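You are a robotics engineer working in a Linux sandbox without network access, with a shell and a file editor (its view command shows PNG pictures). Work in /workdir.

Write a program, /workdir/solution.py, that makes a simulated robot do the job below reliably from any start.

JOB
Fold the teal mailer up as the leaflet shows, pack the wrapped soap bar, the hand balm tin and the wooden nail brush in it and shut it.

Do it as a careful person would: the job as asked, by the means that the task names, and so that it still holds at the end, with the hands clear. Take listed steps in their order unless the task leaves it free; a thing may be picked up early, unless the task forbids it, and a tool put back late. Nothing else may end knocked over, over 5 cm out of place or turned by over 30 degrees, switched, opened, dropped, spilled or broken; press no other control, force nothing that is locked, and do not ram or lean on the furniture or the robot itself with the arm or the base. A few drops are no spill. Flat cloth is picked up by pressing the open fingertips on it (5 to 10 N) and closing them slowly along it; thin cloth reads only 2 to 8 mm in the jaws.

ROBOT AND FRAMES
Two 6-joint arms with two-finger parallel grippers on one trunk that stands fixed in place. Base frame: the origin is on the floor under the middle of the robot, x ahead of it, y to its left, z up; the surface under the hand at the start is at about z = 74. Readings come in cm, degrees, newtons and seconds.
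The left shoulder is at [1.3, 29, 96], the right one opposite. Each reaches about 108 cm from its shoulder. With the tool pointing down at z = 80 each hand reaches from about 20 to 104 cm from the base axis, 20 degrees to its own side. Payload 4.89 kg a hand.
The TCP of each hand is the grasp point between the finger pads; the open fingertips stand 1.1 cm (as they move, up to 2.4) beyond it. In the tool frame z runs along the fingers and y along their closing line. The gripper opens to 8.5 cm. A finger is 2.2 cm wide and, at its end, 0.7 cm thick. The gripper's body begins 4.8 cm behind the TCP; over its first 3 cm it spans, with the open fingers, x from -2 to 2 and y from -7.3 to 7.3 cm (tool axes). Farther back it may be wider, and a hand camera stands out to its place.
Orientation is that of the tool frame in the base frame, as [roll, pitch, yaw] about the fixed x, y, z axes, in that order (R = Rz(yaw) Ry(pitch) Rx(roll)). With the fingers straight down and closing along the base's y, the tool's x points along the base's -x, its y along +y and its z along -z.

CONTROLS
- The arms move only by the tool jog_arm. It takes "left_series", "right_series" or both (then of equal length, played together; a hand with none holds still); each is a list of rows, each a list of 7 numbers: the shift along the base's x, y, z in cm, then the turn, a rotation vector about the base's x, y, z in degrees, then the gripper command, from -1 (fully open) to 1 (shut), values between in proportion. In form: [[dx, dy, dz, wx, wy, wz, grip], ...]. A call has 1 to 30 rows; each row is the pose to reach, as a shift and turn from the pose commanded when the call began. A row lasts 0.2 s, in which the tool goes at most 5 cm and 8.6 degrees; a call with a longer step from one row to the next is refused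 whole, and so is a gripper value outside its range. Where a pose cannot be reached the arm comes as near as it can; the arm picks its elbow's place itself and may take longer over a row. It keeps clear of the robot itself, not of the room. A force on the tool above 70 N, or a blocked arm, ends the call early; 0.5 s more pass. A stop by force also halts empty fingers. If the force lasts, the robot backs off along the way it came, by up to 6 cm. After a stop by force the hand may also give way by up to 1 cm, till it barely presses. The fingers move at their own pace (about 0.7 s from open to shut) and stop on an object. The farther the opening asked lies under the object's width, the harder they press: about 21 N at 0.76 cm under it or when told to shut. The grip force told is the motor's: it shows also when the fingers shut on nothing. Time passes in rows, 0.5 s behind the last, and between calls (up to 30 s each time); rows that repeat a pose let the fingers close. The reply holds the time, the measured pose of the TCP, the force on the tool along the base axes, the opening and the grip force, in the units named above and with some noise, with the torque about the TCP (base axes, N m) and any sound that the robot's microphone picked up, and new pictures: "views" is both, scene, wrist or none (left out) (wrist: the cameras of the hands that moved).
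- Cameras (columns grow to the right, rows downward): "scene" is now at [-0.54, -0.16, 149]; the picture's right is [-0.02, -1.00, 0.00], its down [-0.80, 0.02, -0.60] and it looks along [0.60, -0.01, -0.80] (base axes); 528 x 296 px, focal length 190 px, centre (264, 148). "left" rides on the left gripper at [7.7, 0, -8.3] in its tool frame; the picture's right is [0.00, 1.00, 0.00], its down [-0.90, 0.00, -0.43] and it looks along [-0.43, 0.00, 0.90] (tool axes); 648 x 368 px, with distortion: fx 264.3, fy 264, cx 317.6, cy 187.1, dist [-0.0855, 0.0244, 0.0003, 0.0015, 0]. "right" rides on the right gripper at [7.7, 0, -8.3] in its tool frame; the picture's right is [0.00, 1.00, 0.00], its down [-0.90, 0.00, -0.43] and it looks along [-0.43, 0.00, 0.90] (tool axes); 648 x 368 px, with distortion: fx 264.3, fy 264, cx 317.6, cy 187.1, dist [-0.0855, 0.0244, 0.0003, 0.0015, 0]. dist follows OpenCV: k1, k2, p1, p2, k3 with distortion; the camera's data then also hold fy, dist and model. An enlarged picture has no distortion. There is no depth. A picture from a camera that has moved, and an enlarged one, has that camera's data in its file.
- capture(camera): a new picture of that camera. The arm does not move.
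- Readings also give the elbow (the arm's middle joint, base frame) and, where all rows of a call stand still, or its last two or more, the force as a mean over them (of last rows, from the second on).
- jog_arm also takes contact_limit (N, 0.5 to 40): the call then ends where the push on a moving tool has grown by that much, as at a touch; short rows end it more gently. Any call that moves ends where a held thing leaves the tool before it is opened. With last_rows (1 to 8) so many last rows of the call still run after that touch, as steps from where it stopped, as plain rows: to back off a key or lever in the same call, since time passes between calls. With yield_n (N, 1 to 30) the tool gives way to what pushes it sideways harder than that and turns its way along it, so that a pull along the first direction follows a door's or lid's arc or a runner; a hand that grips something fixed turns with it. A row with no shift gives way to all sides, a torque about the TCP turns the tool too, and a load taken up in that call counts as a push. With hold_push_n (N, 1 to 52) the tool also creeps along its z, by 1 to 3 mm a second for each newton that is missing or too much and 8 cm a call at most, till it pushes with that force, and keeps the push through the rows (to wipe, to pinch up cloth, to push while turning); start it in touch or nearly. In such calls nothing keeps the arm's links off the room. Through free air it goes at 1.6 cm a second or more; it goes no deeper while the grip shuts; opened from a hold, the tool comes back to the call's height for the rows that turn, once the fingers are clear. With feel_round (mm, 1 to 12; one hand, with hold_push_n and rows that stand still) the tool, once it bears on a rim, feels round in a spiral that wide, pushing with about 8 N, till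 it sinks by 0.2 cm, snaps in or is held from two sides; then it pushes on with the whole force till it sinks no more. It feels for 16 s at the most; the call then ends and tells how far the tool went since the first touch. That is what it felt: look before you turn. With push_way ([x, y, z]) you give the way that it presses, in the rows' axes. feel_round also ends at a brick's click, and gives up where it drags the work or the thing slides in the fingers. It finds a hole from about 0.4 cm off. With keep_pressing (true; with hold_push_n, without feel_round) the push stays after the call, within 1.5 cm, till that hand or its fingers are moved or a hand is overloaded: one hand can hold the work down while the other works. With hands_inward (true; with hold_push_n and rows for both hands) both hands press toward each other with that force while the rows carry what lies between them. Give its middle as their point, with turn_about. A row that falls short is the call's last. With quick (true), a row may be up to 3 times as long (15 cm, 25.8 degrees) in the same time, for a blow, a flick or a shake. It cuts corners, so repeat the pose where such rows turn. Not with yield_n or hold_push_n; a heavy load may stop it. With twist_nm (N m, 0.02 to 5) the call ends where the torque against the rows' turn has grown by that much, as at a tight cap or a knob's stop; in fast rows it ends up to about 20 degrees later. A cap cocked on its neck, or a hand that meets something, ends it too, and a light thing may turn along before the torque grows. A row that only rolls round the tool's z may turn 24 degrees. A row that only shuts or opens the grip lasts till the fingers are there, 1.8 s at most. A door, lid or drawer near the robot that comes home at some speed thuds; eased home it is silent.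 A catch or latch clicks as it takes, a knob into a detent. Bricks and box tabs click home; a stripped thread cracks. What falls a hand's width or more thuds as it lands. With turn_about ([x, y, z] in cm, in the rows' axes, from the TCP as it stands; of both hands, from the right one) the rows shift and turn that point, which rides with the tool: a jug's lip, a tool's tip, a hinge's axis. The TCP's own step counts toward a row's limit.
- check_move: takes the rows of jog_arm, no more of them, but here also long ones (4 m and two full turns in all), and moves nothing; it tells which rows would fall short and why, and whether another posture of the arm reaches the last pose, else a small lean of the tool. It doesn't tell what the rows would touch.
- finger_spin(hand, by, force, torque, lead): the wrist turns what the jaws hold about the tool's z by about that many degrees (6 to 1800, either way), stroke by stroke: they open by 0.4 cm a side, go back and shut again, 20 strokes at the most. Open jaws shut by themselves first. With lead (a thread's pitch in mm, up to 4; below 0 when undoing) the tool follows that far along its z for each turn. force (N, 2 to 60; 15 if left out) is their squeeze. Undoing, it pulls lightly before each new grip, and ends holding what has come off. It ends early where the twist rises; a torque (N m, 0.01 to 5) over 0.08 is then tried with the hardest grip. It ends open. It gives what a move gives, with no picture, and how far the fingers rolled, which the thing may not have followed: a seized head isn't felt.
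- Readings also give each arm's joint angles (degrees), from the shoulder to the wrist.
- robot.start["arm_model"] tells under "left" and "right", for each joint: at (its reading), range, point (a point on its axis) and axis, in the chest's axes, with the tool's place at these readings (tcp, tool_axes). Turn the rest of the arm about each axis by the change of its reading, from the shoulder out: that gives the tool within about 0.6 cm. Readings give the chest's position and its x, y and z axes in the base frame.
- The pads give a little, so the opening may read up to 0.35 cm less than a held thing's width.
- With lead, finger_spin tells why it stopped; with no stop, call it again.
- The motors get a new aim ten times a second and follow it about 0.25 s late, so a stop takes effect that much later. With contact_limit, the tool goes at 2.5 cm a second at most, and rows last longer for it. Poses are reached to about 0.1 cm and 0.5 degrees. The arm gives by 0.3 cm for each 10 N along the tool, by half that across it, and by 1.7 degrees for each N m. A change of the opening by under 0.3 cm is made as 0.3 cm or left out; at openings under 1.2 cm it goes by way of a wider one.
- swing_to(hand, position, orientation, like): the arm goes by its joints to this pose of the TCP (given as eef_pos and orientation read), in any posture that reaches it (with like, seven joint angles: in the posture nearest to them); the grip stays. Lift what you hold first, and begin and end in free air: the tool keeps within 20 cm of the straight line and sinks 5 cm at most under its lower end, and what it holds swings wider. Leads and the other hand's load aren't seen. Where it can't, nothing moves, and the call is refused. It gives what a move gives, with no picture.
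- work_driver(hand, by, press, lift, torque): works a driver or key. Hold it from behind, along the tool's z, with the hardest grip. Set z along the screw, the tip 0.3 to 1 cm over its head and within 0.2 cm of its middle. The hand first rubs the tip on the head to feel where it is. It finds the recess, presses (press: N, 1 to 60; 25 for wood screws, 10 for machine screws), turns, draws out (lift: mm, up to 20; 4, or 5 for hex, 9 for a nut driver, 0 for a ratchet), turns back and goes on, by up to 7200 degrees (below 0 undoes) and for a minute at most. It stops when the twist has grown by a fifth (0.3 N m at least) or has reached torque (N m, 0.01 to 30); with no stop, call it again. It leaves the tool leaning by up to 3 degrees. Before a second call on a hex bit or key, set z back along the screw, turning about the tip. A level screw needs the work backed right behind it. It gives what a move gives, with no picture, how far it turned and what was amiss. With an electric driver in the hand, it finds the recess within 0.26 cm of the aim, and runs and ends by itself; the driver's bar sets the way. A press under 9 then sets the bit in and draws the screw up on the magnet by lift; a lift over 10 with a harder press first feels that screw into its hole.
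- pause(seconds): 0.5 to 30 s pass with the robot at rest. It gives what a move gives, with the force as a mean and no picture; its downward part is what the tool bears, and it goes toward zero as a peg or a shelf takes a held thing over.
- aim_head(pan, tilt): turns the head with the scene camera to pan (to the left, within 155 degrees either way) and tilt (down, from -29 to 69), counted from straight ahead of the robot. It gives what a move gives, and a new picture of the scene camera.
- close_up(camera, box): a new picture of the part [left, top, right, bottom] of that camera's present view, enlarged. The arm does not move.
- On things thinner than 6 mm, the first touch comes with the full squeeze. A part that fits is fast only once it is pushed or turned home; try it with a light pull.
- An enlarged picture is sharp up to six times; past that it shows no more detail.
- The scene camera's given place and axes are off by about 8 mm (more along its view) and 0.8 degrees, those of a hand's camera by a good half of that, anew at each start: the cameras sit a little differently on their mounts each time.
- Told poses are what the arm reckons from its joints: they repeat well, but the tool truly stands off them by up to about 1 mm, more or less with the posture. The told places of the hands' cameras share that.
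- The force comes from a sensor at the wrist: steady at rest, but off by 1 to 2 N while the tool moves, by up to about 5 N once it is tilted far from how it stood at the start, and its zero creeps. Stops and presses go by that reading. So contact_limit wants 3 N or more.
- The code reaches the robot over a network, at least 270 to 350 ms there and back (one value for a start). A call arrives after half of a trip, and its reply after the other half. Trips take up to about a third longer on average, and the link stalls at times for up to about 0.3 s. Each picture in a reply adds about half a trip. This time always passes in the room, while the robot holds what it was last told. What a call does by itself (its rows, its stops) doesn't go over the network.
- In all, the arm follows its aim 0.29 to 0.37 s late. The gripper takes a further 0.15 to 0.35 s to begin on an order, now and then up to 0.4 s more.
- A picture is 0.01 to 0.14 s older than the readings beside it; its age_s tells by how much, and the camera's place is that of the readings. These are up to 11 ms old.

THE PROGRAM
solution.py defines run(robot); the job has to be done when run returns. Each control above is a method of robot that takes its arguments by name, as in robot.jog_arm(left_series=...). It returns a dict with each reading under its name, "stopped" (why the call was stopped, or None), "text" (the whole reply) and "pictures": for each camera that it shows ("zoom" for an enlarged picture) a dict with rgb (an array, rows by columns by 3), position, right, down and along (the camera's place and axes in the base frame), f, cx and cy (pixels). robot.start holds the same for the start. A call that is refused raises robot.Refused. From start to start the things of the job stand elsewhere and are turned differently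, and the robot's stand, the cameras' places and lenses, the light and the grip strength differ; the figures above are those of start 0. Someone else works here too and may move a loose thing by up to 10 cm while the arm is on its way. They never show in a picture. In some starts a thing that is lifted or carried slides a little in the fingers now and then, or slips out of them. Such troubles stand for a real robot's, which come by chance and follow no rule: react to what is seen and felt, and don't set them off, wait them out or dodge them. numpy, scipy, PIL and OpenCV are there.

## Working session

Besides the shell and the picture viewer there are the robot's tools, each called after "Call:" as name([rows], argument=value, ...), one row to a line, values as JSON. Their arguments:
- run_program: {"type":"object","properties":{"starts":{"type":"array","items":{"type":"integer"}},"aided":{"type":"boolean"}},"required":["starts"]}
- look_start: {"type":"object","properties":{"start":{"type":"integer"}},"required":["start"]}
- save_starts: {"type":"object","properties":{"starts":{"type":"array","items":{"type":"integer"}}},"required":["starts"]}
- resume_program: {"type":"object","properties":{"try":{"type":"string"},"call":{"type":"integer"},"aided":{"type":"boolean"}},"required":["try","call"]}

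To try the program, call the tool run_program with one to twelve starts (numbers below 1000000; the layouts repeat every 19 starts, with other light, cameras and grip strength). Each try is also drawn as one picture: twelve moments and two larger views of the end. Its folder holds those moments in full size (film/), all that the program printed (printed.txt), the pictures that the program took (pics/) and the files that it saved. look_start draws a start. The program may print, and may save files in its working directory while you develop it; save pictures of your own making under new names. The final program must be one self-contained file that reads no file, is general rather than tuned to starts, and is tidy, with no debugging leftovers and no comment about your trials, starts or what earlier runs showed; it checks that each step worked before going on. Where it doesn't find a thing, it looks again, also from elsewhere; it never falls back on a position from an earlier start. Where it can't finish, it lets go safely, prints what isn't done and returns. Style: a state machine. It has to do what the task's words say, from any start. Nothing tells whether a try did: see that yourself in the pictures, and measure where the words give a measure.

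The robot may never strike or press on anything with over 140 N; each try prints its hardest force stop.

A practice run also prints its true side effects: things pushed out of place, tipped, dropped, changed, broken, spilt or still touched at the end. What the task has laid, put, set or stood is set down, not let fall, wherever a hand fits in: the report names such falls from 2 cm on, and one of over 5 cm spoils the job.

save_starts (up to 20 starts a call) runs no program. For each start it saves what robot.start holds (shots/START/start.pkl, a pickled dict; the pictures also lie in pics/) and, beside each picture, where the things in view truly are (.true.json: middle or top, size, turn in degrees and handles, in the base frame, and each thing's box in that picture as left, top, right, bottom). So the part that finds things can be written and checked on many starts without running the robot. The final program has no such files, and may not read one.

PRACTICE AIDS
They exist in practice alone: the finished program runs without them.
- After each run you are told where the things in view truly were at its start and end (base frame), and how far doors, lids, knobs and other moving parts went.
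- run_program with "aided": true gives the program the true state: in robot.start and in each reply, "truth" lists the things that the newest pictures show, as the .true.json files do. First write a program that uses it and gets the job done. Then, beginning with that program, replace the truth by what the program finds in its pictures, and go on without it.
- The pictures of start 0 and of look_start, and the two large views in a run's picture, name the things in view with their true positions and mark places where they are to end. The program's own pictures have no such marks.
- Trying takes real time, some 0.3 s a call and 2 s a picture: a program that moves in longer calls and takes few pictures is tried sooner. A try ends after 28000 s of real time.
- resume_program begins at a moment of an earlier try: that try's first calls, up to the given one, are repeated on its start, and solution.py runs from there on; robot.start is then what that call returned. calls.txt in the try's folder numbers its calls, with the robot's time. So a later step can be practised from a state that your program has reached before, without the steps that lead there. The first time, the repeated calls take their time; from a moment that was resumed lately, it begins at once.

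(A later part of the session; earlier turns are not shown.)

```bash
cd /workdir && cat src/70_job.py
```

```text
# ---------------------------------------------------------------- the job

TABLE_HEIGHT = 74.0


class Job:
    """The state machine.  Each state does one thing and returns the state that follows."""

    def __init__(self, robot):
        self.hands = Hands(robot)
        self.eyes = Eyes(self.hands)
        self.folder = Folder(self.hands)
        self.packer = Packer(self.hands, self.eyes)
        self.attempts = Counter()
        self.height = None
        self.table = None
        self.mailer = None
        self.calibrated_at = None
        self.arranged = False
        self.doubted = ()
        self.spots = {}
        self.clicks = Counter()
        self.pinched = set()
        self.presses = Counter()
        self.placed = set()
        self.inside = {}
        self.packed = False
        self.pressed_shut = False

    def run(self):
        state = self.survey
        while state:
            try:
                state = state()
            except Setback as setback:
                print(f"setback: {setback}")
                state = self.recover
            except GiveUp as reason:
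                self.stop(reason)
                return

    def attempt(self, what, most):
        self.attempts[what] += 1
        if self.attempts[what] > most:
            raise GiveUp(f"{what} failed {most} times")

    # ------------------------------------------------------------ before folding

    def survey(self):
        """Finds the flat blank, the table's edges and the things to pack."""
        self.attempt("laying the blank ready", 24)
        height = self.height or TABLE_HEIGHT
        self.stand_aside()
        for pan in (0, 30, -30):
            self.eyes.turn_head(pan, 50)
            view = self.eyes.from_head(65 * bearing(pan) + height * EZ, 88)
            blank = find_blank(view, height)
            if blank:
                break
        else:
            raise Setback("the mailer is not in sight")
        self.mailer, _ = align([Silhouette(view)], blank)
        if self.height is None:
            return self.gauge
        if self.calibrated_at is None:
            return self.calibrate
        self.table = Table(view, self.mailer)
        self.spots = self.loose_things([view], ITEMS)
        if len(self.spots) < len(ITEMS):
            self.spots = {**self.loose_things(self.hand_views(), ITEMS), **self.spots}
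        self.table.clear_of(self.spots)
        return self.arrange

    def gauge(self):
        self.height = feel_table(self.hands, self.mailer)
        self.mailer = Mailer(vec(*self.mailer.place[:2], self.height, self.mailer.place[3]), FLAT)
        return self.calibrate

    def calibrate(self):
        """Looks at the flat blank from several sides to learn how each camera sits on its mount."""
        x, y, z = self.mailer.to_base(MIDDLE)
        self.hands.use_frame(vec(min(x - 7, 64), y, z), 0)
        self.hands.settle({side: [Pose(vec(2, side * 19, 33), UPRIGHT, 0.0)] for side in HAND})
        views = self.hand_views()
        self.hands.settle({side: [lookout(side)] for side in HAND})
        shapes = [Silhouette(view) for view in views + self.mailer_views()]
        errors = dict(self.eyes.errors)
        mailer, share = align(shapes, search_place(shapes, self.mailer, (4, 1.5, 0.5)), errors=errors)
        if share < 0.8:
            self.arranged = False
            raise Setback("the views of the blank do not agree")
        self.mailer, self.eyes.errors, self.calibrated_at = mailer, errors, mailer.place
        return self.inspect if self.arranged else self.survey

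    def arrange(self):
        """Slides the blank to where it can be folded, first putting aside what lies in its way."""
        way = plan_way(self.table, self.mailer, self.spots)
        if self.clear_away(sweep_of(way)):
            return self.survey
        if len(way) > 1:
            print("sliding the blank")
            drag(self.hands, way)
            return self.survey
        self.arranged = True
        return self.calibrate if np.abs(self.mailer.place - self.calibrated_at).max() > 3 else self.inspect

    def clear_away(self, sweep, near=4.0):
        """Puts aside one thing that hinders the blank.  Tells whether there was one."""
        for item, spot in self.spots.items():
            if hinders(item, spot, sweep, near):
                self.attempt(f"putting the {item.name} aside", 5)
                print(f"putting the {item.name} aside")
                hand, target = self.hand_for(spot), free_spot(self.table, item, self.spots, sweep)
                self.packer.put_aside(hand, item, self.packer.sight(hand, item, spot), target)
                self.spots[item] = target
                return True
        return False

    # ------------------------------------------------------------ looking

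    def stand_aside(self, x=42.0):
        self.hands.use_frame((self.height or TABLE_HEIGHT) * EZ, 0)
        self.hands.settle({side: [Pose(vec(x, side * 34 + 3, 31), UPRIGHT, 0.0)] for side in HAND})

    def hand_for(self, spot):
        return LEFT if spot.point[1] > self.mailer.place[1] else RIGHT

    def hand_views(self):
        return [self.eyes.from_hand(side, self.mailer.place[:3]) for side in HAND]

    def mailer_views(self):
        return self.hand_views() + [self.eyes.from_head(self.mailer.to_base(vec(5, 0, 6)), 38)]

    def loose_things(self, views, items):
        """Where the views show these things on the table."""
        grid = level_grid(self.table.grid[0, 0], (100, 180), 0.25)
        on_table = self.table.holds(grid)
        if self.locked():
            on_table &= np.any(np.abs(self.mailer.to_box(grid)[..., :2]) > (BASE_X, BASE_Y), -1)
        found = ((item, find_item(view, item, grid, on_table, 2.2)) for view in views for item in items)
        return {item: spot for item, spot in found if spot}

    def inspect(self):
        """Measures where the mailer stands and how far each hinge is folded, and picks what to do next."""
        self.enter_box_frame()
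        shift = vec(*[(0, 0), (-5, 3), (3, -3)][self.attempts["making out the mailer"] % 3], 0)
        self.hands.settle({side: [moved(lookout(side), shift * (1, side, 0))] for side in HAND})
        views = self.mailer_views()
        seen = measure_mailer(views, self.mailer, self.doubted)
        if seen is None:
            self.attempt("making out the mailer", 8)
            return self.inspect
        self.mailer, self.doubted = seen, ()
        self.pinched = set(filter(seen.upright, self.pinched))
        self.enter_box_frame()
        if not self.locked():
            self.spots.update(self.loose_things(views, ITEMS))
            if self.clear_away(sweep_of([self.mailer]), 2.0):
                return self.inspect
        if self.packed:
            return self.shut
        return self.fold if self.next_fold() else self.peek

    def enter_box_frame(self):
        self.hands.use_frame(self.mailer.place[:3], self.mailer.place[3])

    # ------------------------------------------------------------ folding

    def locked(self):
        """The sides that stay rolled and were pressed home: till both tabs clicked, or else twice."""
        return [side for side in self.pinched if self.presses[side] >= (1 if self.clicks[side] >= 2 else 2)]

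    def next_fold(self):
        """The first step of the leaflet that is still to do: its name, its move, its side and the angles it should leave."""
        angles, folder = self.mailer.angles, self.folder

        def lacks(hinge, name, good, least):
            return angles[hinge] < max(good - 2 * self.attempts[name], least)

        def with_ears(wall):
            return {wall: 87, **{(wall + " ear", side): -18 for side in HAND}}

        if not self.attempts["lid's raising"] and lacks("front", "front wall", 87, 78):
            return "front wall", folder.front_wall, (), with_ears("front")
        if lacks("back", "lid's raising", 26, 18):
            return "lid's raising", folder.raise_lid, (), {"back": 28, "lid": 5, ("wing", LEFT): 23}
        if max(angles["back ear", side] for side in HAND) < 40 and lacks("back", "back wall", 87, 78):
            return "back wall", folder.back_wall, (), with_ears("back")
        loose = [side for side in HAND if side not in self.locked()]
        for side in loose:
            if angles["wing", side] > 9 and side not in self.pinched:
                return f"{HAND[side]} wing's straightening", folder.straighten_wing, (side,), {("wing", side): -3}
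        for side in loose:
            ears = ("front ear", side), ("back ear", side)
            if angles["outer", side] < 20 and min(angles[ear] for ear in ears) < 70:
                return f"{HAND[side]} ears", folder.ears, (side,), dict.fromkeys(ears, 89)
        for side in loose:
            if angles["outer", side] < 38:
                return f"{HAND[side]} outer wall", folder.side_wall, (side,), {("outer", side): 51}
        if not self.pinched and any(lacks(wall, "squaring", 86, 0) for wall in ("front", "back")):
            return "squaring", folder.square_walls, (RIGHT,), {"front": 88, "back": 88}
        for side in loose:
            rolled = {(name, side): 90 for name in ("outer", "front ear", "back ear", "top", "inner")}
            if side in self.pinched:
                newtons = 46 if self.presses[side] else 34
                return f"{HAND[side]} tabs", folder.press_home, (side, newtons), rolled
            return f"{HAND[side]} inner wall", folder.roll_side, (side,), rolled
        for side in HAND:
            if lacks(("wing", side), f"{HAND[side]} wing", 90, 85):
                return f"{HAND[side]} wing", folder.wing, (side,), {("wing", side): 95}
        if angles["tuck"] < 22:
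            return "tuck flap's kink", folder.kink_tuck, (LEFT,), {"tuck": 36}
        if lacks("tuck", "tuck flap", 63, 52):
            return "tuck flap", folder.fold_tuck, (LEFT,), {"tuck": 70}
        return None

    def fold(self):
        name, move, arguments, expected = self.next_fold()
        self.attempt(name, 6)
        print(f"folding: {name}")
        angles, clicks = self.mailer.angles, self.hands.clicks
        self.folder.withdraw({})
        self.mailer, self.doubted = self.mailer.folded(expected), list(expected)
        move(*arguments, angles)
        if move == self.folder.roll_side:
            self.clicks[arguments[0]], self.presses[arguments[0]] = self.hands.clicks - clicks, 0
            self.pinched.add(arguments[0])
        elif move == self.folder.press_home:
            self.clicks[arguments[0]] += self.hands.clicks - clicks
            self.presses[arguments[0]] += 1
        return self.inspect

    # ------------------------------------------------------------ packing and shutting

    def peek(self):
        """Looks into the tray to see what is in it."""
        self.enter_box_frame()
        self.hands.settle({LEFT: [Pose(vec(-3, 2, 29), UPRIGHT, 0.0)], RIGHT: [standby(RIGHT)]})
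        view = self.eyes.from_hand(LEFT, self.mailer.place[:3])
        grid = level_grid(self.mailer.place[:3] + vec(-14, -14, CARD), (28, 28), 0.125)
        inside = np.all(np.abs(self.mailer.to_box(grid)[..., :2]) < (BASE_X, WALL_Y), -1)
        self.inside = {item: spot for item in ITEMS if (spot := find_item(view, item, grid, inside, 1.8))}
        return self.make_room

    def search(self, item):
        """Where things lie on the table.  It looks from several places till one of them is found."""
        for x in (42, 62):
            self.stand_aside(x)
            found = self.loose_things([self.eyes.from_head(vec(65, 0, self.height), 88)], ITEMS)
            if item not in found:
                found = {**self.loose_things(self.hand_views(), ITEMS), **found}
            if item in found:
                break
        self.enter_box_frame()
        return found

    def in_tray(self):
        """The things in the tray in the box frame, and the side that each thing belongs on."""
        inside = {item: self.packer.in_frame(spot) for item, spot in self.inside.items()}
        side = RIGHT if TIN not in inside or inside[TIN].point[1] < 0 else LEFT
        return inside, {TIN: side, SOAP: -side, BRUSH: 0}

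    def make_room(self):
        """Pushes the soap and the tin to either side of the tray, so that the brush fits between them."""
        inside, sides = self.in_tray()
        for item in (SOAP, TIN):
            if item in inside and BRUSH not in inside and self.attempts["pushing", item] < 3:
                point, heading = inside[item]
                way = sides[item] * (WING_ROOM - breadth(item, heading) / 2) - point[1]
                if sides[item] * way > 0.45:
                    self.attempts["pushing", item] += 1
                    print(f"pushing the {item.name} to the side")
                    self.packer.nudge(LEFT, item, self.inside[item], way)
                    return self.peek
        return self.pack

    def pack(self):
        """Packs the next thing that is not yet in the tray."""
        inside, sides = self.in_tray()
        for item, x in ((TIN, 2.2), (SOAP, -0.6), (BRUSH, -0.6)):
            if item in inside:
                continue
            others = self.search(item)
            spot = others.pop(item, None)
            if spot is None and item in self.placed:
                continue
            self.attempt(f"packing the {item.name}", 9)
            if spot is None:
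                raise Setback(f"the {item.name} is not in sight")
            hand = self.hand_for(spot)
            spot = self.packer.sight(hand, item, spot)
            if self.make_ready(hand, item, spot, obstacles_round(self.mailer, others)):
                print(f"packing the {item.name}")
                self.packer.put_in(hand, item, spot, best_place(item, vec(x, sides[item] * HAND_ROOM, 0), inside))
                self.placed.add(item)
            return self.inspect
        self.packed = True
        return self.inspect

    def make_ready(self, hand, item, spot, obstacles):
        """Tells whether a leaning hand can take a thing as it lies; if not, the thing is shifted or turned."""
        if room_to_pick(hand, item, spot, obstacles) < 0.8:
            print(f"drawing the {item.name} into the open")
            self.packer.draw_off(hand, spot, way_out(hand, item, spot, obstacles, self.table))
        elif item is not TIN and self.packer.cramped(hand, item, spot):
            print(f"turning the {item.name}")
            self.packer.put_aside(hand, item, spot, Spot(spot.point, -hand * 90))
        else:
            return True
        return False

    def shut(self):
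        angles = self.mailer.angles
        if self.pressed_shut and angles["back"] + angles["lid"] > 165:
            return self.finish
        self.attempt("shutting the lid", 5)
        print("shutting the lid")
        self.folder.withdraw({})
        self.mailer, self.doubted = self.mailer.folded({"lid": 90, "tuck": 90}), ["lid", "tuck"]
        self.pressed_shut = False
        self.folder.shut_lid(LEFT, angles)
        self.pressed_shut = True
        return self.inspect

    def finish(self):
        self.stand_aside()
        print("done: the mailer is folded, packed and shut")

    # ------------------------------------------------------------ when something goes wrong

    def let_go(self):
        self.packer.put_back()
        self.folder.back_off()

    def recover(self):
        self.attempt("getting over setbacks", 30)
        self.let_go()
        if not self.arranged:
            return self.survey
        self.enter_box_frame()
        self.folder.regroup()
        return self.inspect

    def stop(self, reason):
        """Lets go of everything and tells what is not done."""
        try:
            self.let_go()
            self.stand_aside()
        except Setback as setback:
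            print(f"the hands could not be taken away: {setback}")
        undone = ["the lid is not shut"] + [f"the {item.name} is not packed" for item in ITEMS if item not in self.placed]
        if not self.packed and (not self.arranged or self.next_fold()):
            undone.append("the mailer is not folded")
        print(f"stopped, as {reason}: " + "; ".join(reversed(undone)))


def run(robot):
    Job(robot).run()
```

Call:
run_program(starts=[112,113,114,115,116,117,118,119,120,121,122,123])

```text
start 112: the program ran to its end; ended at 990 s after 376 calls; force stops 0; side effects: none; picture: runs/079_start112/film.png
truly, at the start (base frame, cm): teal mailer middle [52.1, 3.0, 74.1], turned -149.0 degrees; wrapped soap bar middle [45.9, 39.8, 75.0], turned 69.0 degrees; teal mailer inside top [52.3, 2.7, 74.3], turned -149.0 degrees; hand balm tin middle [49.9, -34.5, 74.9], turned -92.0 degrees; wooden nail brush middle [62.9, -41.7, 75.0], turned 131.0 degrees; teal mailer left front ear middle [58.6, 18.4, 74.1], turned to -0.0 degrees (shut 90.0, open 0.0); teal mailer tuck flap middle [67.2, -21.8, 74.1], turned to -0.0 degrees (shut 90.0, open 0.0); leaflet middle [90.4, -40.9, 87.3], turned -84.0 degrees; teal mailer left inner wall middle [70.3, 14.0, 74.1], turned to 0.0 degrees (shut 90.0, open 0.0); teal mailer left wall top middle [67.3, 12.2, 74.1], turned to 0.0 degrees (shut 90.0, open 0.0); teal mailer left outer wall middle [64.2, 10.3, 74.1], turned to 0.0 degrees (shut 90.0, open 0.0); teal mailer lid middle [62.3, -13.8, 74.1], turned to 0.0 degrees (shut 90.0, open 0.0); teal mailer right lid wing middle [52.0, -20.2, 74.1], turned to 0.0 degrees (shut 90.0, open 0.0); teal mailer front wall middle [47.0, 11.5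, 74.1], turned to 0.0 degrees (shut 90.0, open 0.0); teal mailer left back ear middle [68.7, 1.6, 74.1], turned to 0.0 degrees (shut 90.0, open 0.0); teal mailer left lid wing middle [72.8, -7.6, 74.1], turned to 0.0 degrees (shut 90.0, open 0.0)
truly, at the end (base frame, cm): teal mailer right wall top middle [51.7, -7.8, 80.6], turned to 92.7 degrees (shut 90.0, open 0.0); teal mailer left wall top middle [53.8, 13.2, 80.6], turned to 93.5 degrees (shut 90.0, open 0.0); teal mailer right outer wall middle [51.7, -8.1, 77.4], turned to 89.6 degrees (shut 90.0, open 0.0); teal mailer right lid wing middle [51.8, -6.8, 78.0], turned to 92.6 degrees (shut 90.0, open 0.0); teal mailer right inner wall middle [51.8, -7.4, 77.4], turned to 86.7 degrees (shut 90.0, open 0.0); teal mailer left outer wall middle [53.8, 13.5, 77.4], turned to 89.6 degrees (shut 90.0, open 0.0); teal mailer left lid wing middle [53.7, 12.2, 78.0], turned to 94.1 degrees (shut 90.0, open 0.0); teal mailer left inner wall middle [53.7, 12.8, 77.4], turned to 85.8 degrees (shut 90.0, open 0.0); teal mailer lid middle [52.8, 2.7, 80.4], turned to 91.0 degrees (shut 90.0, open 0.0)
truly, parts that move: teal mailer left front ear turns from 90 (shut) to 0 (open) degrees: -0 at the start, -42 to 156.6 on the way, 89.6 at the end; teal mailer tuck flap turns from 90 (shut) to 0 (open) degrees: -0 at the start, -0 to 128 on the way, 88.7 at the end; teal mailer left inner wall turns from 90 (shut) to 0 (open) degrees: 0 at the start, 0 to 110.2 on the way, 85.8 at the end; teal mailer left wall top turns from 90 (shut) to 0 (open) degrees: 0 at the start, 0 to 99.4 on the way, 93.5 at the end; teal mailer left outer wall turns from 90 (shut) to 0 (open) degrees: 0 at the start, 0 to 92.7 on the way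, 89.6 at the end; teal mailer lid turns from 90 (shut) to 0 (open) degrees: 0 at the start, -5.7 to 91 on the way, 91 at the end; teal mailer right lid wing turns from 90 (shut) to 0 (open) degrees: 0 at the start, -1.5 to 158.4 on the way, 92.6 at the end; teal mailer front wall turns from 90 (shut) to 0 (open) degrees: 0 at the start, 0 to 150.5 on the way, 89.3 at the end
sliding the blank
sliding the blank
sliding the blank
folding: front wall
folding: lid's raising
folding: back wall
folding: back wall
folding: left wing's straightening
folding: left ears
folding: right ears
folding: left outer wall
folding: right outer wall
folding: squaring
folding: left inner wall
folding: left tabs
folding: right inner wall
folding: right tabs
folding: left wing
folding: right wing
folding: tuck flap's kink
folding: tuck flap
packing the balm tin
pushing the balm tin to the side
packing the soap bar
pushing the soap bar to the side
packing the nail brush
shutting the lid
done: the mailer is folded, packed and shut

start 113: the program ran to its end; ended at 1063 s after 382 calls; force stops 0; side effects: none; picture: runs/079_start113/film.png
truly, at the start (base frame, cm): teal mailer middle [47.8, -3.0, 74.1], turned -112.0 degrees; wrapped soap bar middle [46.4, 27.7, 75.0], turned 106.0 degrees; teal mailer inside top [48.2, -3.1, 74.3], turned -112.0 degrees; hand balm tin middle [44.4, -33.0, 74.9], turned 49.0 degrees; wooden nail brush middle [58.8, -38.2, 75.0], turned 144.0 degrees; teal mailer right lid wing middle [61.7, -21.6, 74.1], turned to 0.0 degrees (shut 90.0, open 0.0); teal mailer right back ear middle [51.9, -19.1, 74.1], turned to 0.0 degrees (shut 90.0, open 0.0); leaflet middle [83.5, -41.8, 87.3], turned -74.0 degrees; teal mailer left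 inner wall middle [55.7, 16.7, 74.1], turned to 0.0 degrees (shut 90.0, open 0.0); teal mailer left wall top middle [54.4, 13.5, 74.1], turned to 0.0 degrees (shut 90.0, open 0.0); teal mailer left outer wall middle [53.1, 10.1, 74.1], turned to 0.0 degrees (shut 90.0, open 0.0); teal mailer right inner wall middle [39.9, -22.7, 74.1], turned to 0.0 degrees (shut 90.0, open 0.0); teal mailer left front ear middle [43.8, 13.2, 74.1], turned to -0.0 degrees (shut 90.0, open 0.0); teal mailer right wall top middle [41.3, -19.4, 74.1], turned to 0.0 degrees (shut 90.0, open 0.0); teal mailer left back ear middle [61.9, 5.9, 74.1], turned to 0.0 degrees (shut 90.0, open 0.0); teal mailer right outer wall middle [42.6, -16.1, 74.1], turned to 0.0 degrees (shut 90.0, open 0.0)
truly, at the end (base frame, cm): teal mailer right wall top middle [51.5, -7.8, 80.6], turned to 93.3 degrees (shut 90.0, open 0.0); teal mailer left wall top middle [52.9, 13.2, 80.6], turned to 93.8 degrees (shut 90.0, open 0.0); teal mailer right outer wall middle [51.5, -8.2, 77.4], turned to 89.6 degrees (shut 90.0, open 0.0); teal mailer right lid wing middle [51.5, -6.9, 78.0], turned to 93.5 degrees (shut 90.0, open 0.0); teal mailer right inner wall middle [51.5, -7.5, 77.4], turned to 86.1 degrees (shut 90.0, open 0.0); teal mailer left outer wall middle [53.0, 13.5, 77.4], turned to 89.6 degrees (shut 90.0, open 0.0); teal mailer left lid wing middle [52.9, 12.2, 78.0], turned to 94.2 degrees (shut 90.0, open 0.0); teal mailer left inner wall middle [52.9, 12.8, 77.4], turned to 85.6 degrees (shut 90.0, open 0.0); teal mailer lid middle [52.2, 2.7, 80.4], turned to 91.0 degrees (shut 90.0, open 0.0)
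truly, parts that move: teal mailer right lid wing turns from 90 (shut) to 0 (open) degrees: 0 at the start, -1 to 159.7 on the way, 93.5 at the end; teal mailer right back ear turns from 90 (shut) to 0 (open) degrees: 0 at the start, -45.2 to 154.9 on the way, 89.6 at the end; teal mailer left inner wall turns from 90 (shut) to 0 (open) degrees: 0 at the start, -0.1 to 108.3 on the way, 85.6 at the end; teal mailer left wall top turns from 90 (shut) to 0 (open) degrees: 0 at the start, 0 to 99.4 on the way, 93.8 at the end; teal mailer left outer wall turns from 90 (shut) to 0 (open) degrees: 0 at the start, 0 to 92.8 on the way, 89.6 at the end; teal mailer right inner wall turns from 90 (shut) to 0 (open) degrees: 0 at the start, 0 to 108.4 on the way, 86.1 at the end; teal mailer left front ear turns from 90 (shut) to 0 (open) degrees: -0 at the start, -36.1 to 157.2 on the way, 89.6 at the end; teal mailer right wall top turns from 90 (shut) to 0 (open) degrees: 0 at the start, -0.3 to 99.5 on the way, 93.3 at the end
putting the soap bar aside
sliding the blank
sliding the blank
folding: front wall
folding: lid's raising
folding: back wall
folding: back wall
folding: left wing's straightening
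folding: left ears
folding: right ears
folding: left outer wall
folding: right outer wall
folding: squaring
folding: left inner wall
folding: left tabs
folding: right inner wall
folding: right tabs
folding: left wing
folding: right wing
folding: tuck flap's kink
setback: jog_arm was refused: row 1 steps farther than a row can; nothing moved
folding: tuck flap
packing the balm tin
pushing the balm tin to the side
packing the soap bar
pushing the soap bar to the side
packing the nail brush
shutting the lid
done: the mailer is folded, packed and shut

start 114: the program ran to its end; ended at 1015 s after 374 calls; force stops 0; side effects: none; picture: runs/079_start114/film.png
truly, at the start (base frame, cm): teal mailer middle [56.9, -6.1, 74.1], turned -69.0 degrees; wrapped soap bar middle [51.0, 24.8, 75.0], turned 14.0 degrees; teal mailer inside top [57.3, -6.0, 74.3], turned -69.0 degrees; hand balm tin middle [54.0, -41.2, 74.9], turned 106.0 degrees; wooden nail brush middle [66.0, -42.3, 75.0], turned -74.0 degrees; teal mailer left back ear middle [61.1, 10.0, 74.1], turned to 0.0 degrees (shut 90.0, open 0.0); teal mailer left lid wing middle [70.9, 12.4, 74.1], turned to 0.0 degrees (shut 90.0, open 0.0); teal mailer left outer wall middle [51.8, 7.0, 74.1], turned to 0.0 degrees (shut 90.0, open 0.0); teal mailer left wall top middle [50.5, 10.3, 74.1], turned to 0.0 degrees (shut 90.0, open 0.0); teal mailer back wall middle [66.2, -2.5, 74.1], turned to -0.0 degrees (shut 90.0, open 0.0); teal mailer left inner wall middle [49.2, 13.6, 74.1], turned to 0.0 degrees (shut 90.0, open 0.0); teal mailer lid middle [75.2, 1.0, 74.1], turned to -0.0 degrees (shut 90.0, open 0.0); leaflet middle [88.4, -48.0, 87.3], turned -85.0 degrees; teal mailer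 left front ear middle [42.9, 2.9, 74.1], turned to -0.0 degrees (shut 90.0, open 0.0); teal mailer right inner wall middle [64.7, -25.9, 74.1], turned to 0.0 degrees (shut 90.0, open 0.0); teal mailer tuck flap middle [84.0, 4.4, 74.1], turned to -0.0 degrees (shut 90.0, open 0.0)
truly, at the end (base frame, cm): teal mailer right wall top middle [53.9, -11.9, 80.6], turned to 93.4 degrees (shut 90.0, open 0.0); teal mailer right outer wall middle [53.9, -12.2, 77.4], turned to 89.6 degrees (shut 90.0, open 0.0); teal mailer right lid wing middle [53.9, -10.9, 78.0], turned to 92.4 degrees (shut 90.0, open 0.0); teal mailer right inner wall middle [53.9, -11.5, 77.4], turned to 86.0 degrees (shut 90.0, open 0.0); teal mailer left wall top middle [53.6, 9.2, 80.6], turned to 92.8 degrees (shut 90.0, open 0.0); teal mailer lid middle [53.8, -1.3, 80.4], turned to 90.9 degrees (shut 90.0, open 0.0); teal mailer left outer wall middle [53.6, 9.5, 77.4], turned to 89.6 degrees (shut 90.0, open 0.0); teal mailer front wall middle [47.0, -1.4, 77.4], turned to 89.3 degrees (shut 90.0, open 0.0); teal mailer tuck flap middle [47.3, -1.4, 77.3], turned to 88.7 degrees (shut 90.0, open 0.0); teal mailer left inner wall middle [53.6, 8.8, 77.4], turned to 86.6 degrees (shut 90.0, open 0.0); teal mailer left lid wing middle [53.6, 8.2, 78.0], turned to 93.8 degrees (shut 90.0, open 0.0)
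truly, parts that move: teal mailer left back ear turns from 90 (shut) to 0 (open) degrees: 0 at the start, -42 to 153.7 on the way, 89.6 at the end; teal mailer left lid wing turns from 90 (shut) to 0 (open) degrees: 0 at the start, -14.7 to 160 on the way, 93.8 at the end; teal mailer left outer wall turns from 90 (shut) to 0 (open) degrees: 0 at the start, 0 to 92.5 on the way, 89.6 at the end; teal mailer left wall top turns from 90 (shut) to 0 (open) degrees: 0 at the start, 0 to 99.2 on the way, 92.8 at the end; teal mailer back wall turns from 90 (shut) to 0 (open) degrees: -0 at the start, -0 to 151.9 on the way, 90.7 at the end; teal mailer left inner wall turns from 90 (shut) to 0 (open) degrees: 0 at the start, 0 to 109.5 on the way, 86.6 at the end; teal mailer lid turns from 90 (shut) to 0 (open) degrees: -0 at the start, -3.1 to 91 on the way, 90.9 at the end; teal mailer left front ear turns from 90 (shut) to 0 (open) degrees: -0 at the start, -34.2 to 156.1 on the way, 89.6 at the end
putting the soap bar aside
sliding the blank
folding: front wall
folding: lid's raising
folding: back wall
folding: back wall
folding: left wing's straightening
folding: left ears
folding: right ears
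folding: left outer wall
folding: right outer wall
folding: squaring
folding: left inner wall
folding: left tabs
folding: right inner wall
folding: right tabs
folding: left wing
folding: right wing
folding: tuck flap's kink
folding: tuck flap
packing the balm tin
pushing the balm tin to the side
packing the soap bar
pushing the soap bar to the side
packing the nail brush
shutting the lid
done: the mailer is folded, packed and shut

start 115: the program ran to its end; ended at 1025 s after 373 calls; force stops 0; side effects: none; picture: runs/079_start115/film.png
truly, at the start (base frame, cm): teal mailer middle [66.3, 5.7, 74.1], turned -97.0 degrees; wrapped soap bar middle [52.6, 26.3, 75.0], turned 129.0 degrees; teal mailer inside top [66.7, 5.6, 74.3], turned -97.0 degrees; hand balm tin middle [55.0, -26.3, 74.9], turned -104.0 degrees; wooden nail brush middle [70.8, -27.6, 75.0], turned 79.0 degrees; teal mailer left inner wall middle [68.8, 26.7, 74.1], turned to 0.0 degrees (shut 90.0, open 0.0); teal mailer left wall top middle [68.4, 23.2, 74.1], turned to 0.0 degrees (shut 90.0, open 0.0); teal mailer left outer wall middle [67.9, 19.7, 74.1], turned to 0.0 degrees (shut 90.0, open 0.0); teal mailer left front ear middle [58.2, 20.2, 74.1], turned to -0.0 degrees (shut 90.0, open 0.0); teal mailer left back ear middle [77.6, 17.9, 74.1], turned to 0.0 degrees (shut 90.0, open 0.0); teal mailer left lid wing middle [87.4, 15.4, 74.1], turned to 0.0 degrees (shut 90.0, open 0.0); teal mailer right inner wall middle [63.8, -15.4, 74.1], turned to 0.0 degrees (shut 90.0, open 0.0); teal mailer front wall middle [56.5, 6.8, 74.1], turned to 0.0 degrees (shut 90.0, open 0.0); teal mailer back wall middle [76.1, 4.5, 74.1], turned to -0.0 degrees (shut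 90.0, open 0.0); leaflet middle [93.6, -35.5, 87.3], turned -96.0 degrees; teal mailer right wall top middle [64.2, -11.9, 74.1], turned to 0.0 degrees (shut 90.0, open 0.0)
truly, at the end (base frame, cm): teal mailer left wall top middle [64.6, 16.2, 80.6], turned to 93.8 degrees (shut 90.0, open 0.0); teal mailer left outer wall middle [64.6, 16.5, 77.4], turned to 89.6 degrees (shut 90.0, open 0.0); teal mailer left lid wing middle [64.5, 15.2, 78.0], turned to 93.3 degrees (shut 90.0, open 0.0); teal mailer left inner wall middle [64.6, 15.8, 77.4], turned to 85.6 degrees (shut 90.0, open 0.0); teal mailer right wall top middle [63.6, -4.8, 80.6], turned to 93.2 degrees (shut 90.0, open 0.0)
truly, parts that move: teal mailer left inner wall turns from 90 (shut) to 0 (open) degrees: 0 at the start, 0 to 109.6 on the way, 85.6 at the end; teal mailer left wall top turns from 90 (shut) to 0 (open) degrees: 0 at the start, 0 to 99.4 on the way, 93.8 at the end; teal mailer left outer wall turns from 90 (shut) to 0 (open) degrees: 0 at the start, 0 to 92.8 on the way, 89.6 at the end; teal mailer left front ear turns from 90 (shut) to 0 (open) degrees: -0 at the start, -35.5 to 155.9 on the way, 89.6 at the end; teal mailer left back ear turns from 90 (shut) to 0 (open) degrees: 0 at the start, -38.9 to 153.5 on the way, 89.6 at the end; teal mailer left lid wing turns from 90 (shut) to 0 (open) degrees: 0 at the start, -16.1 to 158.3 on the way, 93.3 at the end; teal mailer right inner wall turns from 90 (shut) to 0 (open) degrees: 0 at the start, 0 to 109.9 on the way, 86.1 at the end; teal mailer front wall turns from 90 (shut) to 0 (open) degrees: 0 at the start, 0 to 148.9 on the way, 89.3 at the end
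putting the soap bar aside
sliding the blank
folding: front wall
folding: lid's raising
folding: back wall
folding: back wall
folding: left wing's straightening
folding: left ears
folding: right ears
folding: left outer wall
folding: right outer wall
folding: squaring
folding: left inner wall
folding: left tabs
folding: right inner wall
folding: right tabs
folding: left wing
folding: right wing
folding: tuck flap's kink
folding: tuck flap
packing the balm tin
pushing the balm tin to the side
packing the soap bar
pushing the soap bar to the side
packing the nail brush
shutting the lid
done: the mailer is folded, packed and shut

start 116: the program ran to its end; ended at 1058 s after 403 calls; force stops 0; side effects: none; picture: runs/079_start116/film.png
truly, at the start (base frame, cm): teal mailer middle [68.5, 2.0, 74.1], turned -30.0 degrees; wrapped soap bar middle [65.8, 32.8, 75.0], turned -166.0 degrees; teal mailer inside top [68.7, 2.3, 74.3], turned -30.0 degrees; hand balm tin middle [55.6, -24.7, 74.9], turned 30.0 degrees; wooden nail brush middle [75.5, -34.4, 75.0], turned -91.0 degrees; teal mailer left lid wing middle [67.6, 25.2, 74.1], turned to 0.0 degrees (shut 90.0, open 0.0); teal mailer lid middle [78.1, 19.1, 74.1], turned to 0.0 degrees (shut 90.0, open 0.0); teal mailer left back ear middle [61.5, 17.1, 74.1], turned to 0.0 degrees (shut 90.0, open 0.0); teal mailer tuck flap middle [82.8, 27.3, 74.1], turned to -0.0 degrees (shut 90.0, open 0.0); teal mailer right front ear middle [75.4, -13.2, 74.1], turned to -0.0 degrees (shut 90.0, open 0.0); teal mailer back wall middle [73.3, 10.6, 74.1], turned to -0.0 degrees (shut 90.0, open 0.0); teal mailer left outer wall middle [56.2, 8.9, 74.1], turned to 0.0 degrees (shut 90.0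, open 0.0); teal mailer front wall middle [63.6, -6.6, 74.1], turned to 0.0 degrees (shut 90.0, open 0.0); teal mailer left wall top middle [53.1, 10.7, 74.1], turned to 0.0 degrees (shut 90.0, open 0.0); teal mailer right lid wing middle [88.8, 13.2, 74.1], turned to 0.0 degrees (shut 90.0, open 0.0); teal mailer left inner wall middle [50.0, 12.4, 74.1], turned to 0.0 degrees (shut 90.0, open 0.0)
truly, at the end (base frame, cm): teal mailer right wall top middle [64.1, -9.7, 80.6], turned to 92.8 degrees (shut 90.0, open 0.0); teal mailer left wall top middle [63.1, 11.3, 80.6], turned to 93.4 degrees (shut 90.0, open 0.0); teal mailer right outer wall middle [64.1, -10.0, 77.4], turned to 89.6 degrees (shut 90.0, open 0.0); teal mailer right lid wing middle [64.0, -8.7, 78.0], turned to 94.3 degrees (shut 90.0, open 0.0); teal mailer right inner wall middle [64.0, -9.3, 77.4], turned to 86.5 degrees (shut 90.0, open 0.0); teal mailer left outer wall middle [63.1, 11.7, 77.4], turned to 89.6 degrees (shut 90.0, open 0.0)
truly, parts that move: teal mailer left lid wing turns from 90 (shut) to 0 (open) degrees: 0 at the start, -13.9 to 160.4 on the way, 94.2 at the end; teal mailer lid turns from 90 (shut) to 0 (open) degrees: 0 at the start, -3 to 90.9 on the way, 90.9 at the end; teal mailer left back ear turns from 90 (shut) to 0 (open) degrees: 0 at the start, -38.7 to 154.2 on the way, 89.6 at the end; teal mailer tuck flap turns from 90 (shut) to 0 (open) degrees: -0 at the start, -0 to 127.2 on the way, 88.8 at the end; teal mailer right front ear turns from 90 (shut) to 0 (open) degrees: -0 at the start, -34.4 to 155.7 on the way, 89.6 at the end; teal mailer back wall turns from 90 (shut) to 0 (open) degrees: -0 at the start, -0 to 151 on the way, 90.2 at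 the end; teal mailer left outer wall turns from 90 (shut) to 0 (open) degrees: 0 at the start, 0 to 92.8 on the way, 89.6 at the end; teal mailer front wall turns from 90 (shut) to 0 (open) degrees: 0 at the start, 0 to 148.6 on the way, 89.2 at the end
putting the balm tin aside
sliding the blank
sliding the blank
folding: front wall
folding: lid's raising
folding: back wall
folding: back wall
folding: left wing's straightening
folding: left ears
folding: right ears
folding: left outer wall
folding: right outer wall
folding: squaring
folding: left inner wall
folding: left tabs
folding: right inner wall
folding: right tabs
folding: left wing
folding: right wing
folding: tuck flap's kink
folding: tuck flap
packing the balm tin
setback: a finger came down on something beside the balm tin
packing the balm tin
pushing the balm tin to the side
packing the soap bar
pushing the soap bar to the side
pushing the soap bar to the side
packing the nail brush
shutting the lid
done: the mailer is folded, packed and shut

start 117: the program ran to its end; ended at 1029 s after 373 calls; force stops 0; side effects: none; picture: runs/079_start117/film.png
truly, at the start (base frame, cm): teal mailer middle [45.2, -0.2, 74.1], turned -95.0 degrees; wrapped soap bar middle [50.9, 33.3, 75.0], turned -112.0 degrees; teal mailer inside top [45.6, -0.2, 74.3], turned -95.0 degrees; hand balm tin middle [45.3, -30.7, 74.9], turned 169.0 degrees; wooden nail brush middle [56.4, -33.4, 75.0], turned 140.0 degrees; teal mailer left lid wing middle [66.0, 10.1, 74.1], turned to 0.0 degrees (shut 90.0, open 0.0); teal mailer left back ear middle [56.2, 12.4, 74.1], turned to 0.0 degrees (shut 90.0, open 0.0); teal mailer left inner wall middle [47.2, 20.9, 74.1], turned to 0.0 degrees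 (shut 90.0, open 0.0); teal mailer right inner wall middle [43.3, -21.3, 74.1], turned to 0.0 degrees (shut 90.0, open 0.0); teal mailer left wall top middle [46.8, 17.4, 74.1], turned to 0.0 degrees (shut 90.0, open 0.0); teal mailer right wall top middle [43.6, -17.8, 74.1], turned to 0.0 degrees (shut 90.0, open 0.0); teal mailer left outer wall middle [46.5, 13.9, 74.1], turned to 0.0 degrees (shut 90.0, open 0.0); teal mailer right back ear middle [53.7, -14.5, 74.1], turned to 0.0 degrees (shut 90.0, open 0.0); teal mailer right outer wall middle [43.9, -14.2, 74.1], turned to 0.0 degrees (shut 90.0, open 0.0); teal mailer right lid wing middle [63.8, -14.1, 74.1], turned to 0.0 degrees (shut 90.0, open 0.0); teal mailer lid middle [64.8, -2.0, 74.1], turned to -0.0 degrees (shut 90.0, open 0.0)
truly, at the end (base frame, cm): teal mailer left wall top middle [52.7, 14.8, 80.6], turned to 91.6 degrees (shut 90.0, open 0.0); teal mailer right wall top middle [51.4, -6.2, 80.6], turned to 94.0 degrees (shut 90.0, open 0.0); teal mailer left outer wall middle [52.7, 15.2, 77.4], turned to 89.6 degrees (shut 90.0, open 0.0); teal mailer left lid wing middle [52.6, 13.9, 78.0], turned to 93.1 degrees (shut 90.0, open 0.0); teal mailer left inner wall middle [52.7, 14.5, 77.4], turned to 87.8 degrees (shut 90.0, open 0.0); teal mailer right outer wall middle [51.4, -6.5, 77.4], turned to 89.6 degrees (shut 90.0, open 0.0); teal mailer right lid wing middle [51.4, -5.2, 78.0], turned to 94.0 degrees (shut 90.0, open 0.0); teal mailer right inner wall middle [51.4, -5.8, 77.4], turned to 85.4 degrees (shut 90.0, open 0.0); teal mailer lid middle [52.1, 4.3, 80.4], turned to 90.9 degrees (shut 90.0, open 0.0); teal mailer front wall middle [45.4, 4.8, 77.4], turned to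 89.2 degrees (shut 90.0, open 0.0); teal mailer tuck flap middle [45.7, 4.7, 77.3], turned to 88.7 degrees (shut 90.0, open 0.0)
truly, parts that move: teal mailer left lid wing turns from 90 (shut) to 0 (open) degrees: 0 at the start, -15.9 to 159.2 on the way, 93.1 at the end; teal mailer left back ear turns from 90 (shut) to 0 (open) degrees: 0 at the start, -44.2 to 153.8 on the way, 89.6 at the end; teal mailer left inner wall turns from 90 (shut) to 0 (open) degrees: 0 at the start, 0 to 109.4 on the way, 87.8 at the end; teal mailer right inner wall turns from 90 (shut) to 0 (open) degrees: 0 at the start, 0 to 109.8 on the way, 85.4 at the end; teal mailer left wall top turns from 90 (shut) to 0 (open) degrees: 0 at the start, 0 to 99.4 on the way, 91.6 at the end; teal mailer right wall top turns from 90 (shut) to 0 (open) degrees: 0 at the start, -0.3 to 99.1 on the way, 94 at the end; teal mailer left outer wall turns from 90 (shut) to 0 (open) degrees: 0 at the start, 0 to 92.9 on the way, 89.6 at the end; teal mailer right back ear turns from 90 (shut) to 0 (open) degrees: 0 at the start, -44.2 to 156.6 on the way, 89.6 at the end
putting the soap bar aside
sliding the blank
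folding: front wall
folding: lid's raising
folding: back wall
folding: back wall
folding: left wing's straightening
folding: left ears
folding: right ears
folding: left outer wall
folding: right outer wall
folding: squaring
folding: left inner wall
folding: left tabs
folding: right inner wall
folding: right tabs
folding: left wing
folding: right wing
folding: tuck flap's kink
folding: tuck flap
packing the balm tin
pushing the balm tin to the side
packing the soap bar
pushing the soap bar to the side
packing the nail brush
shutting the lid
done: the mailer is folded, packed and shut

start 118: the program ran to its end; ended at 1028 s after 370 calls; force stops 0; side effects: none; picture: runs/079_start118/film.png
truly, at the start (base frame, cm): teal mailer middle [60.4, 9.9, 74.1], turned -116.0 degrees; wrapped soap bar middle [73.0, 40.6, 75.0], turned -151.0 degrees; teal mailer inside top [60.8, 9.8, 74.3], turned -116.0 degrees; hand balm tin middle [58.2, -31.1, 74.9], turned -122.0 degrees; wooden nail brush middle [66.4, -17.9, 75.0], turned -105.0 degrees; teal mailer left front ear middle [57.6, 26.4, 74.1], turned to -0.0 degrees (shut 90.0, open 0.0); teal mailer left outer wall middle [66.6, 22.6, 74.1], turned to 0.0 degrees (shut 90.0, open 0.0); teal mailer left wall top middle [68.2, 25.8, 74.1], turned to 0.0 degrees (shut 90.0, open 0.0); teal mailer left inner wall middle [69.8, 28.9, 74.1], turned to 0.0 degrees (shut 90.0, open 0.0); teal mailer front wall middle [51.5, 14.3, 74.1], turned to 0.0 degrees (shut 90.0, open 0.0); teal mailer left back ear middle [75.1, 17.7, 74.1], turned to 0.0 degrees (shut 90.0, open 0.0); teal mailer right lid wing middle [72.7, -9.7, 74.1], turned to 0.0 degrees (shut 90.0, open 0.0); teal mailer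 right back ear middle [63.2, -6.5, 74.1], turned to 0.0 degrees (shut 90.0, open 0.0); teal mailer back wall middle [69.3, 5.5, 74.1], turned to -0.0 degrees (shut 90.0, open 0.0); leaflet middle [95.3, -29.8, 87.3], turned -95.0 degrees; teal mailer right inner wall middle [51.0, -9.1, 74.1], turned to 0.0 degrees (shut 90.0, open 0.0)
truly, at the end (base frame, cm): teal mailer left wall top middle [60.5, 24.9, 80.6], turned to 94.2 degrees (shut 90.0, open 0.0); teal mailer left lid wing middle [60.4, 24.0, 78.0], turned to 92.5 degrees (shut 90.0, open 0.0); teal mailer left outer wall middle [60.5, 25.2, 77.4], turned to 89.6 degrees (shut 90.0, open 0.0); teal mailer left inner wall middle [60.5, 24.5, 77.4], turned to 85.2 degrees (shut 90.0, open 0.0); teal mailer front wall middle [52.8, 15.1, 77.4], turned to 89.2 degrees (shut 90.0, open 0.0); teal mailer tuck flap middle [53.1, 15.1, 77.3], turned to 88.7 degrees (shut 90.0, open 0.0); teal mailer lid middle [59.5, 14.4, 80.4], turned to 90.9 degrees (shut 90.0, open 0.0); teal mailer back wall middle [66.0, 13.8, 77.4], turned to 91.1 degrees (shut 90.0, open 0.0)
truly, parts that move: teal mailer left front ear turns from 90 (shut) to 0 (open) degrees: -0 at the start, -38.2 to 156.3 on the way, 89.6 at the end; teal mailer left outer wall turns from 90 (shut) to 0 (open) degrees: 0 at the start, 0 to 92.5 on the way, 89.6 at the end; teal mailer left wall top turns from 90 (shut) to 0 (open) degrees: 0 at the start, 0 to 99.8 on the way, 94.2 at the end; teal mailer left inner wall turns from 90 (shut) to 0 (open) degrees: 0 at the start, 0 to 109.3 on the way, 85.2 at the end; teal mailer front wall turns from 90 (shut) to 0 (open) degrees: 0 at the start, 0 to 149.5 on the way, 89.2 at the end; teal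 mailer left back ear turns from 90 (shut) to 0 (open) degrees: 0 at the start, -43.1 to 154 on the way, 89.6 at the end; teal mailer right lid wing turns from 90 (shut) to 0 (open) degrees: 0 at the start, -1 to 158.1 on the way, 92.6 at the end; teal mailer right back ear turns from 90 (shut) to 0 (open) degrees: 0 at the start, -43.1 to 155.4 on the way, 89.6 at the end
sliding the blank
putting the soap bar aside
setback: a finger came down on something beside the soap bar
folding: front wall
folding: lid's raising
folding: back wall
folding: back wall
folding: left wing's straightening
folding: left ears
folding: right ears
folding: left outer wall
folding: right outer wall
folding: squaring
folding: left inner wall
folding: left tabs
folding: right inner wall
folding: right tabs
folding: left wing
folding: right wing
folding: tuck flap's kink
folding: tuck flap
packing the balm tin
pushing the balm tin to the side
packing the soap bar
pushing the soap bar to the side
packing the nail brush
shutting the lid
done: the mailer is folded, packed and shut

start 119: the program ran to its end; ended at 1073 s after 393 calls; force stops 0; side effects: none; picture: runs/079_start119/film.png
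truly, at the start (base frame, cm): teal mailer middle [66.6, -5.9, 74.1], turned 159.0 degrees; wrapped soap bar middle [52.0, 28.8, 75.0], turned -2.0 degrees; teal mailer inside top [66.5, -6.2, 74.3], turned 159.0 degrees; hand balm tin middle [52.1, -40.1, 74.9], turned -14.0 degrees; wooden nail brush middle [42.4, -31.2, 75.0], turned -100.0 degrees; leaflet middle [88.9, -45.8, 87.3], turned -100.0 degrees; teal mailer left lid wing middle [70.9, -28.7, 74.1], turned to 0.0 degrees (shut 90.0, open 0.0); teal mailer tuck flap middle [56.2, -32.9, 74.1], turned to -0.0 degrees (shut 90.0, open 0.0); teal mailer right front ear middle [57.6, 8.1, 74.1], turned to -0.0 degrees (shut 90.0, open 0.0); teal mailer lid middle [59.6, -24.2, 74.1], turned to 0.0 degrees (shut 90.0, open 0.0); teal mailer right wall top middle [50.1, 0.5, 74.1], turned to 0.0 degrees (shut 90.0, open 0.0); teal mailer right outer wall middle [53.5, -0.8, 74.1], turned to 0.0 degrees (shut 90.0, open 0.0); teal mailer right inner wall middle [46.8, 1.8, 74.1], turned to 0.0 degrees (shut 90.0, open 0.0); teal mailer front wall middle [70.2, 3.4, 74.1], turned to 0.0 degrees (shut 90.0, open 0.0); teal mailer left back ear middle [75.7, -19.8, 74.1], turned to 0.0 degrees (shut 90.0, open 0.0); teal mailer right back ear middle [50.5, -10.1, 74.1], turned to 0.0 degrees (shut 90.0, open 0.0)
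truly, at the end (base frame, cm): teal mailer middle [54.0, 3.1, 74.1], turned -97.0 degrees; teal mailer right wall top middle [52.7, -7.4, 80.6], turned to 92.7 degrees (shut 90.0, open 0.0); teal mailer left wall top middle [55.3, 13.5, 80.6], turned to 93.5 degrees (shut 90.0, open 0.0); teal mailer right outer wall middle [52.6, -7.7, 77.4], turned to 89.6 degrees (shut 90.0, open 0.0); teal mailer right lid wing middle [52.8, -6.4, 78.0], turned to 94.4 degrees (shut 90.0, open 0.0); teal mailer right inner wall middle [52.7, -7.0, 77.4], turned to 86.7 degrees (shut 90.0, open 0.0); teal mailer left outer wall middle [55.3, 13.8, 77.4], turned to 89.6 degrees (shut 90.0, open 0.0); teal mailer left lid wing middle [55.2, 12.6, 78.0], turned to 92.4 degrees (shut 90.0, open 0.0); teal mailer left inner wall middle [55.2, 13.1, 77.4], turned to 85.9 degrees (shut 90.0, open 0.0); teal mailer lid middle [54.0, 3.1, 80.4], turned to 90.9 degrees (shut 90.0, open 0.0)
truly, parts that move: teal mailer left lid wing turns from 90 (shut) to 0 (open) degrees: 0 at the start, -15.7 to 158 on the way, 92.4 at the end; teal mailer tuck flap turns from 90 (shut) to 0 (open) degrees: -0 at the start, -0 to 126.1 on the way, 88.7 at the end; teal mailer right front ear turns from 90 (shut) to 0 (open) degrees: -0 at the start, -33.5 to 157.7 on the way, 89.6 at the end; teal mailer lid turns from 90 (shut) to 0 (open) degrees: 0 at the start, -1.3 to 90.9 on the way, 90.9 at the end; teal mailer right wall top turns from 90 (shut) to 0 (open) degrees: 0 at the start, -0.3 to 99.1 on the way, 92.7 at the end; teal mailer right outer wall turns from 90 (shut) to 0 (open) degrees: 0 at the start, 0 to 92.7 on the way, 89.6 at the end; teal mailer right inner wall turns from 90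 (shut) to 0 (open) degrees: 0 at the start, 0 to 109.3 on the way, 86.7 at the end; teal mailer front wall turns from 90 (shut) to 0 (open) degrees: 0 at the start, 0 to 148.4 on the way, 89.3 at the end
putting the soap bar aside
sliding the blank
sliding the blank
sliding the blank
sliding the blank
folding: front wall
folding: lid's raising
folding: back wall
folding: back wall
folding: left wing's straightening
folding: left ears
folding: right ears
folding: left outer wall
folding: right outer wall
folding: squaring
folding: left inner wall
folding: left tabs
folding: right inner wall
folding: right tabs
folding: left wing
folding: right wing
folding: tuck flap's kink
folding: tuck flap
packing the balm tin
pushing the balm tin to the side
packing the soap bar
pushing the soap bar to the side
packing the nail brush
shutting the lid
done: the mailer is folded, packed and shut

start 120: the program ran to its end; ended at 1042 s after 374 calls; force stops 0; side effects: none; picture: runs/079_start120/film.png
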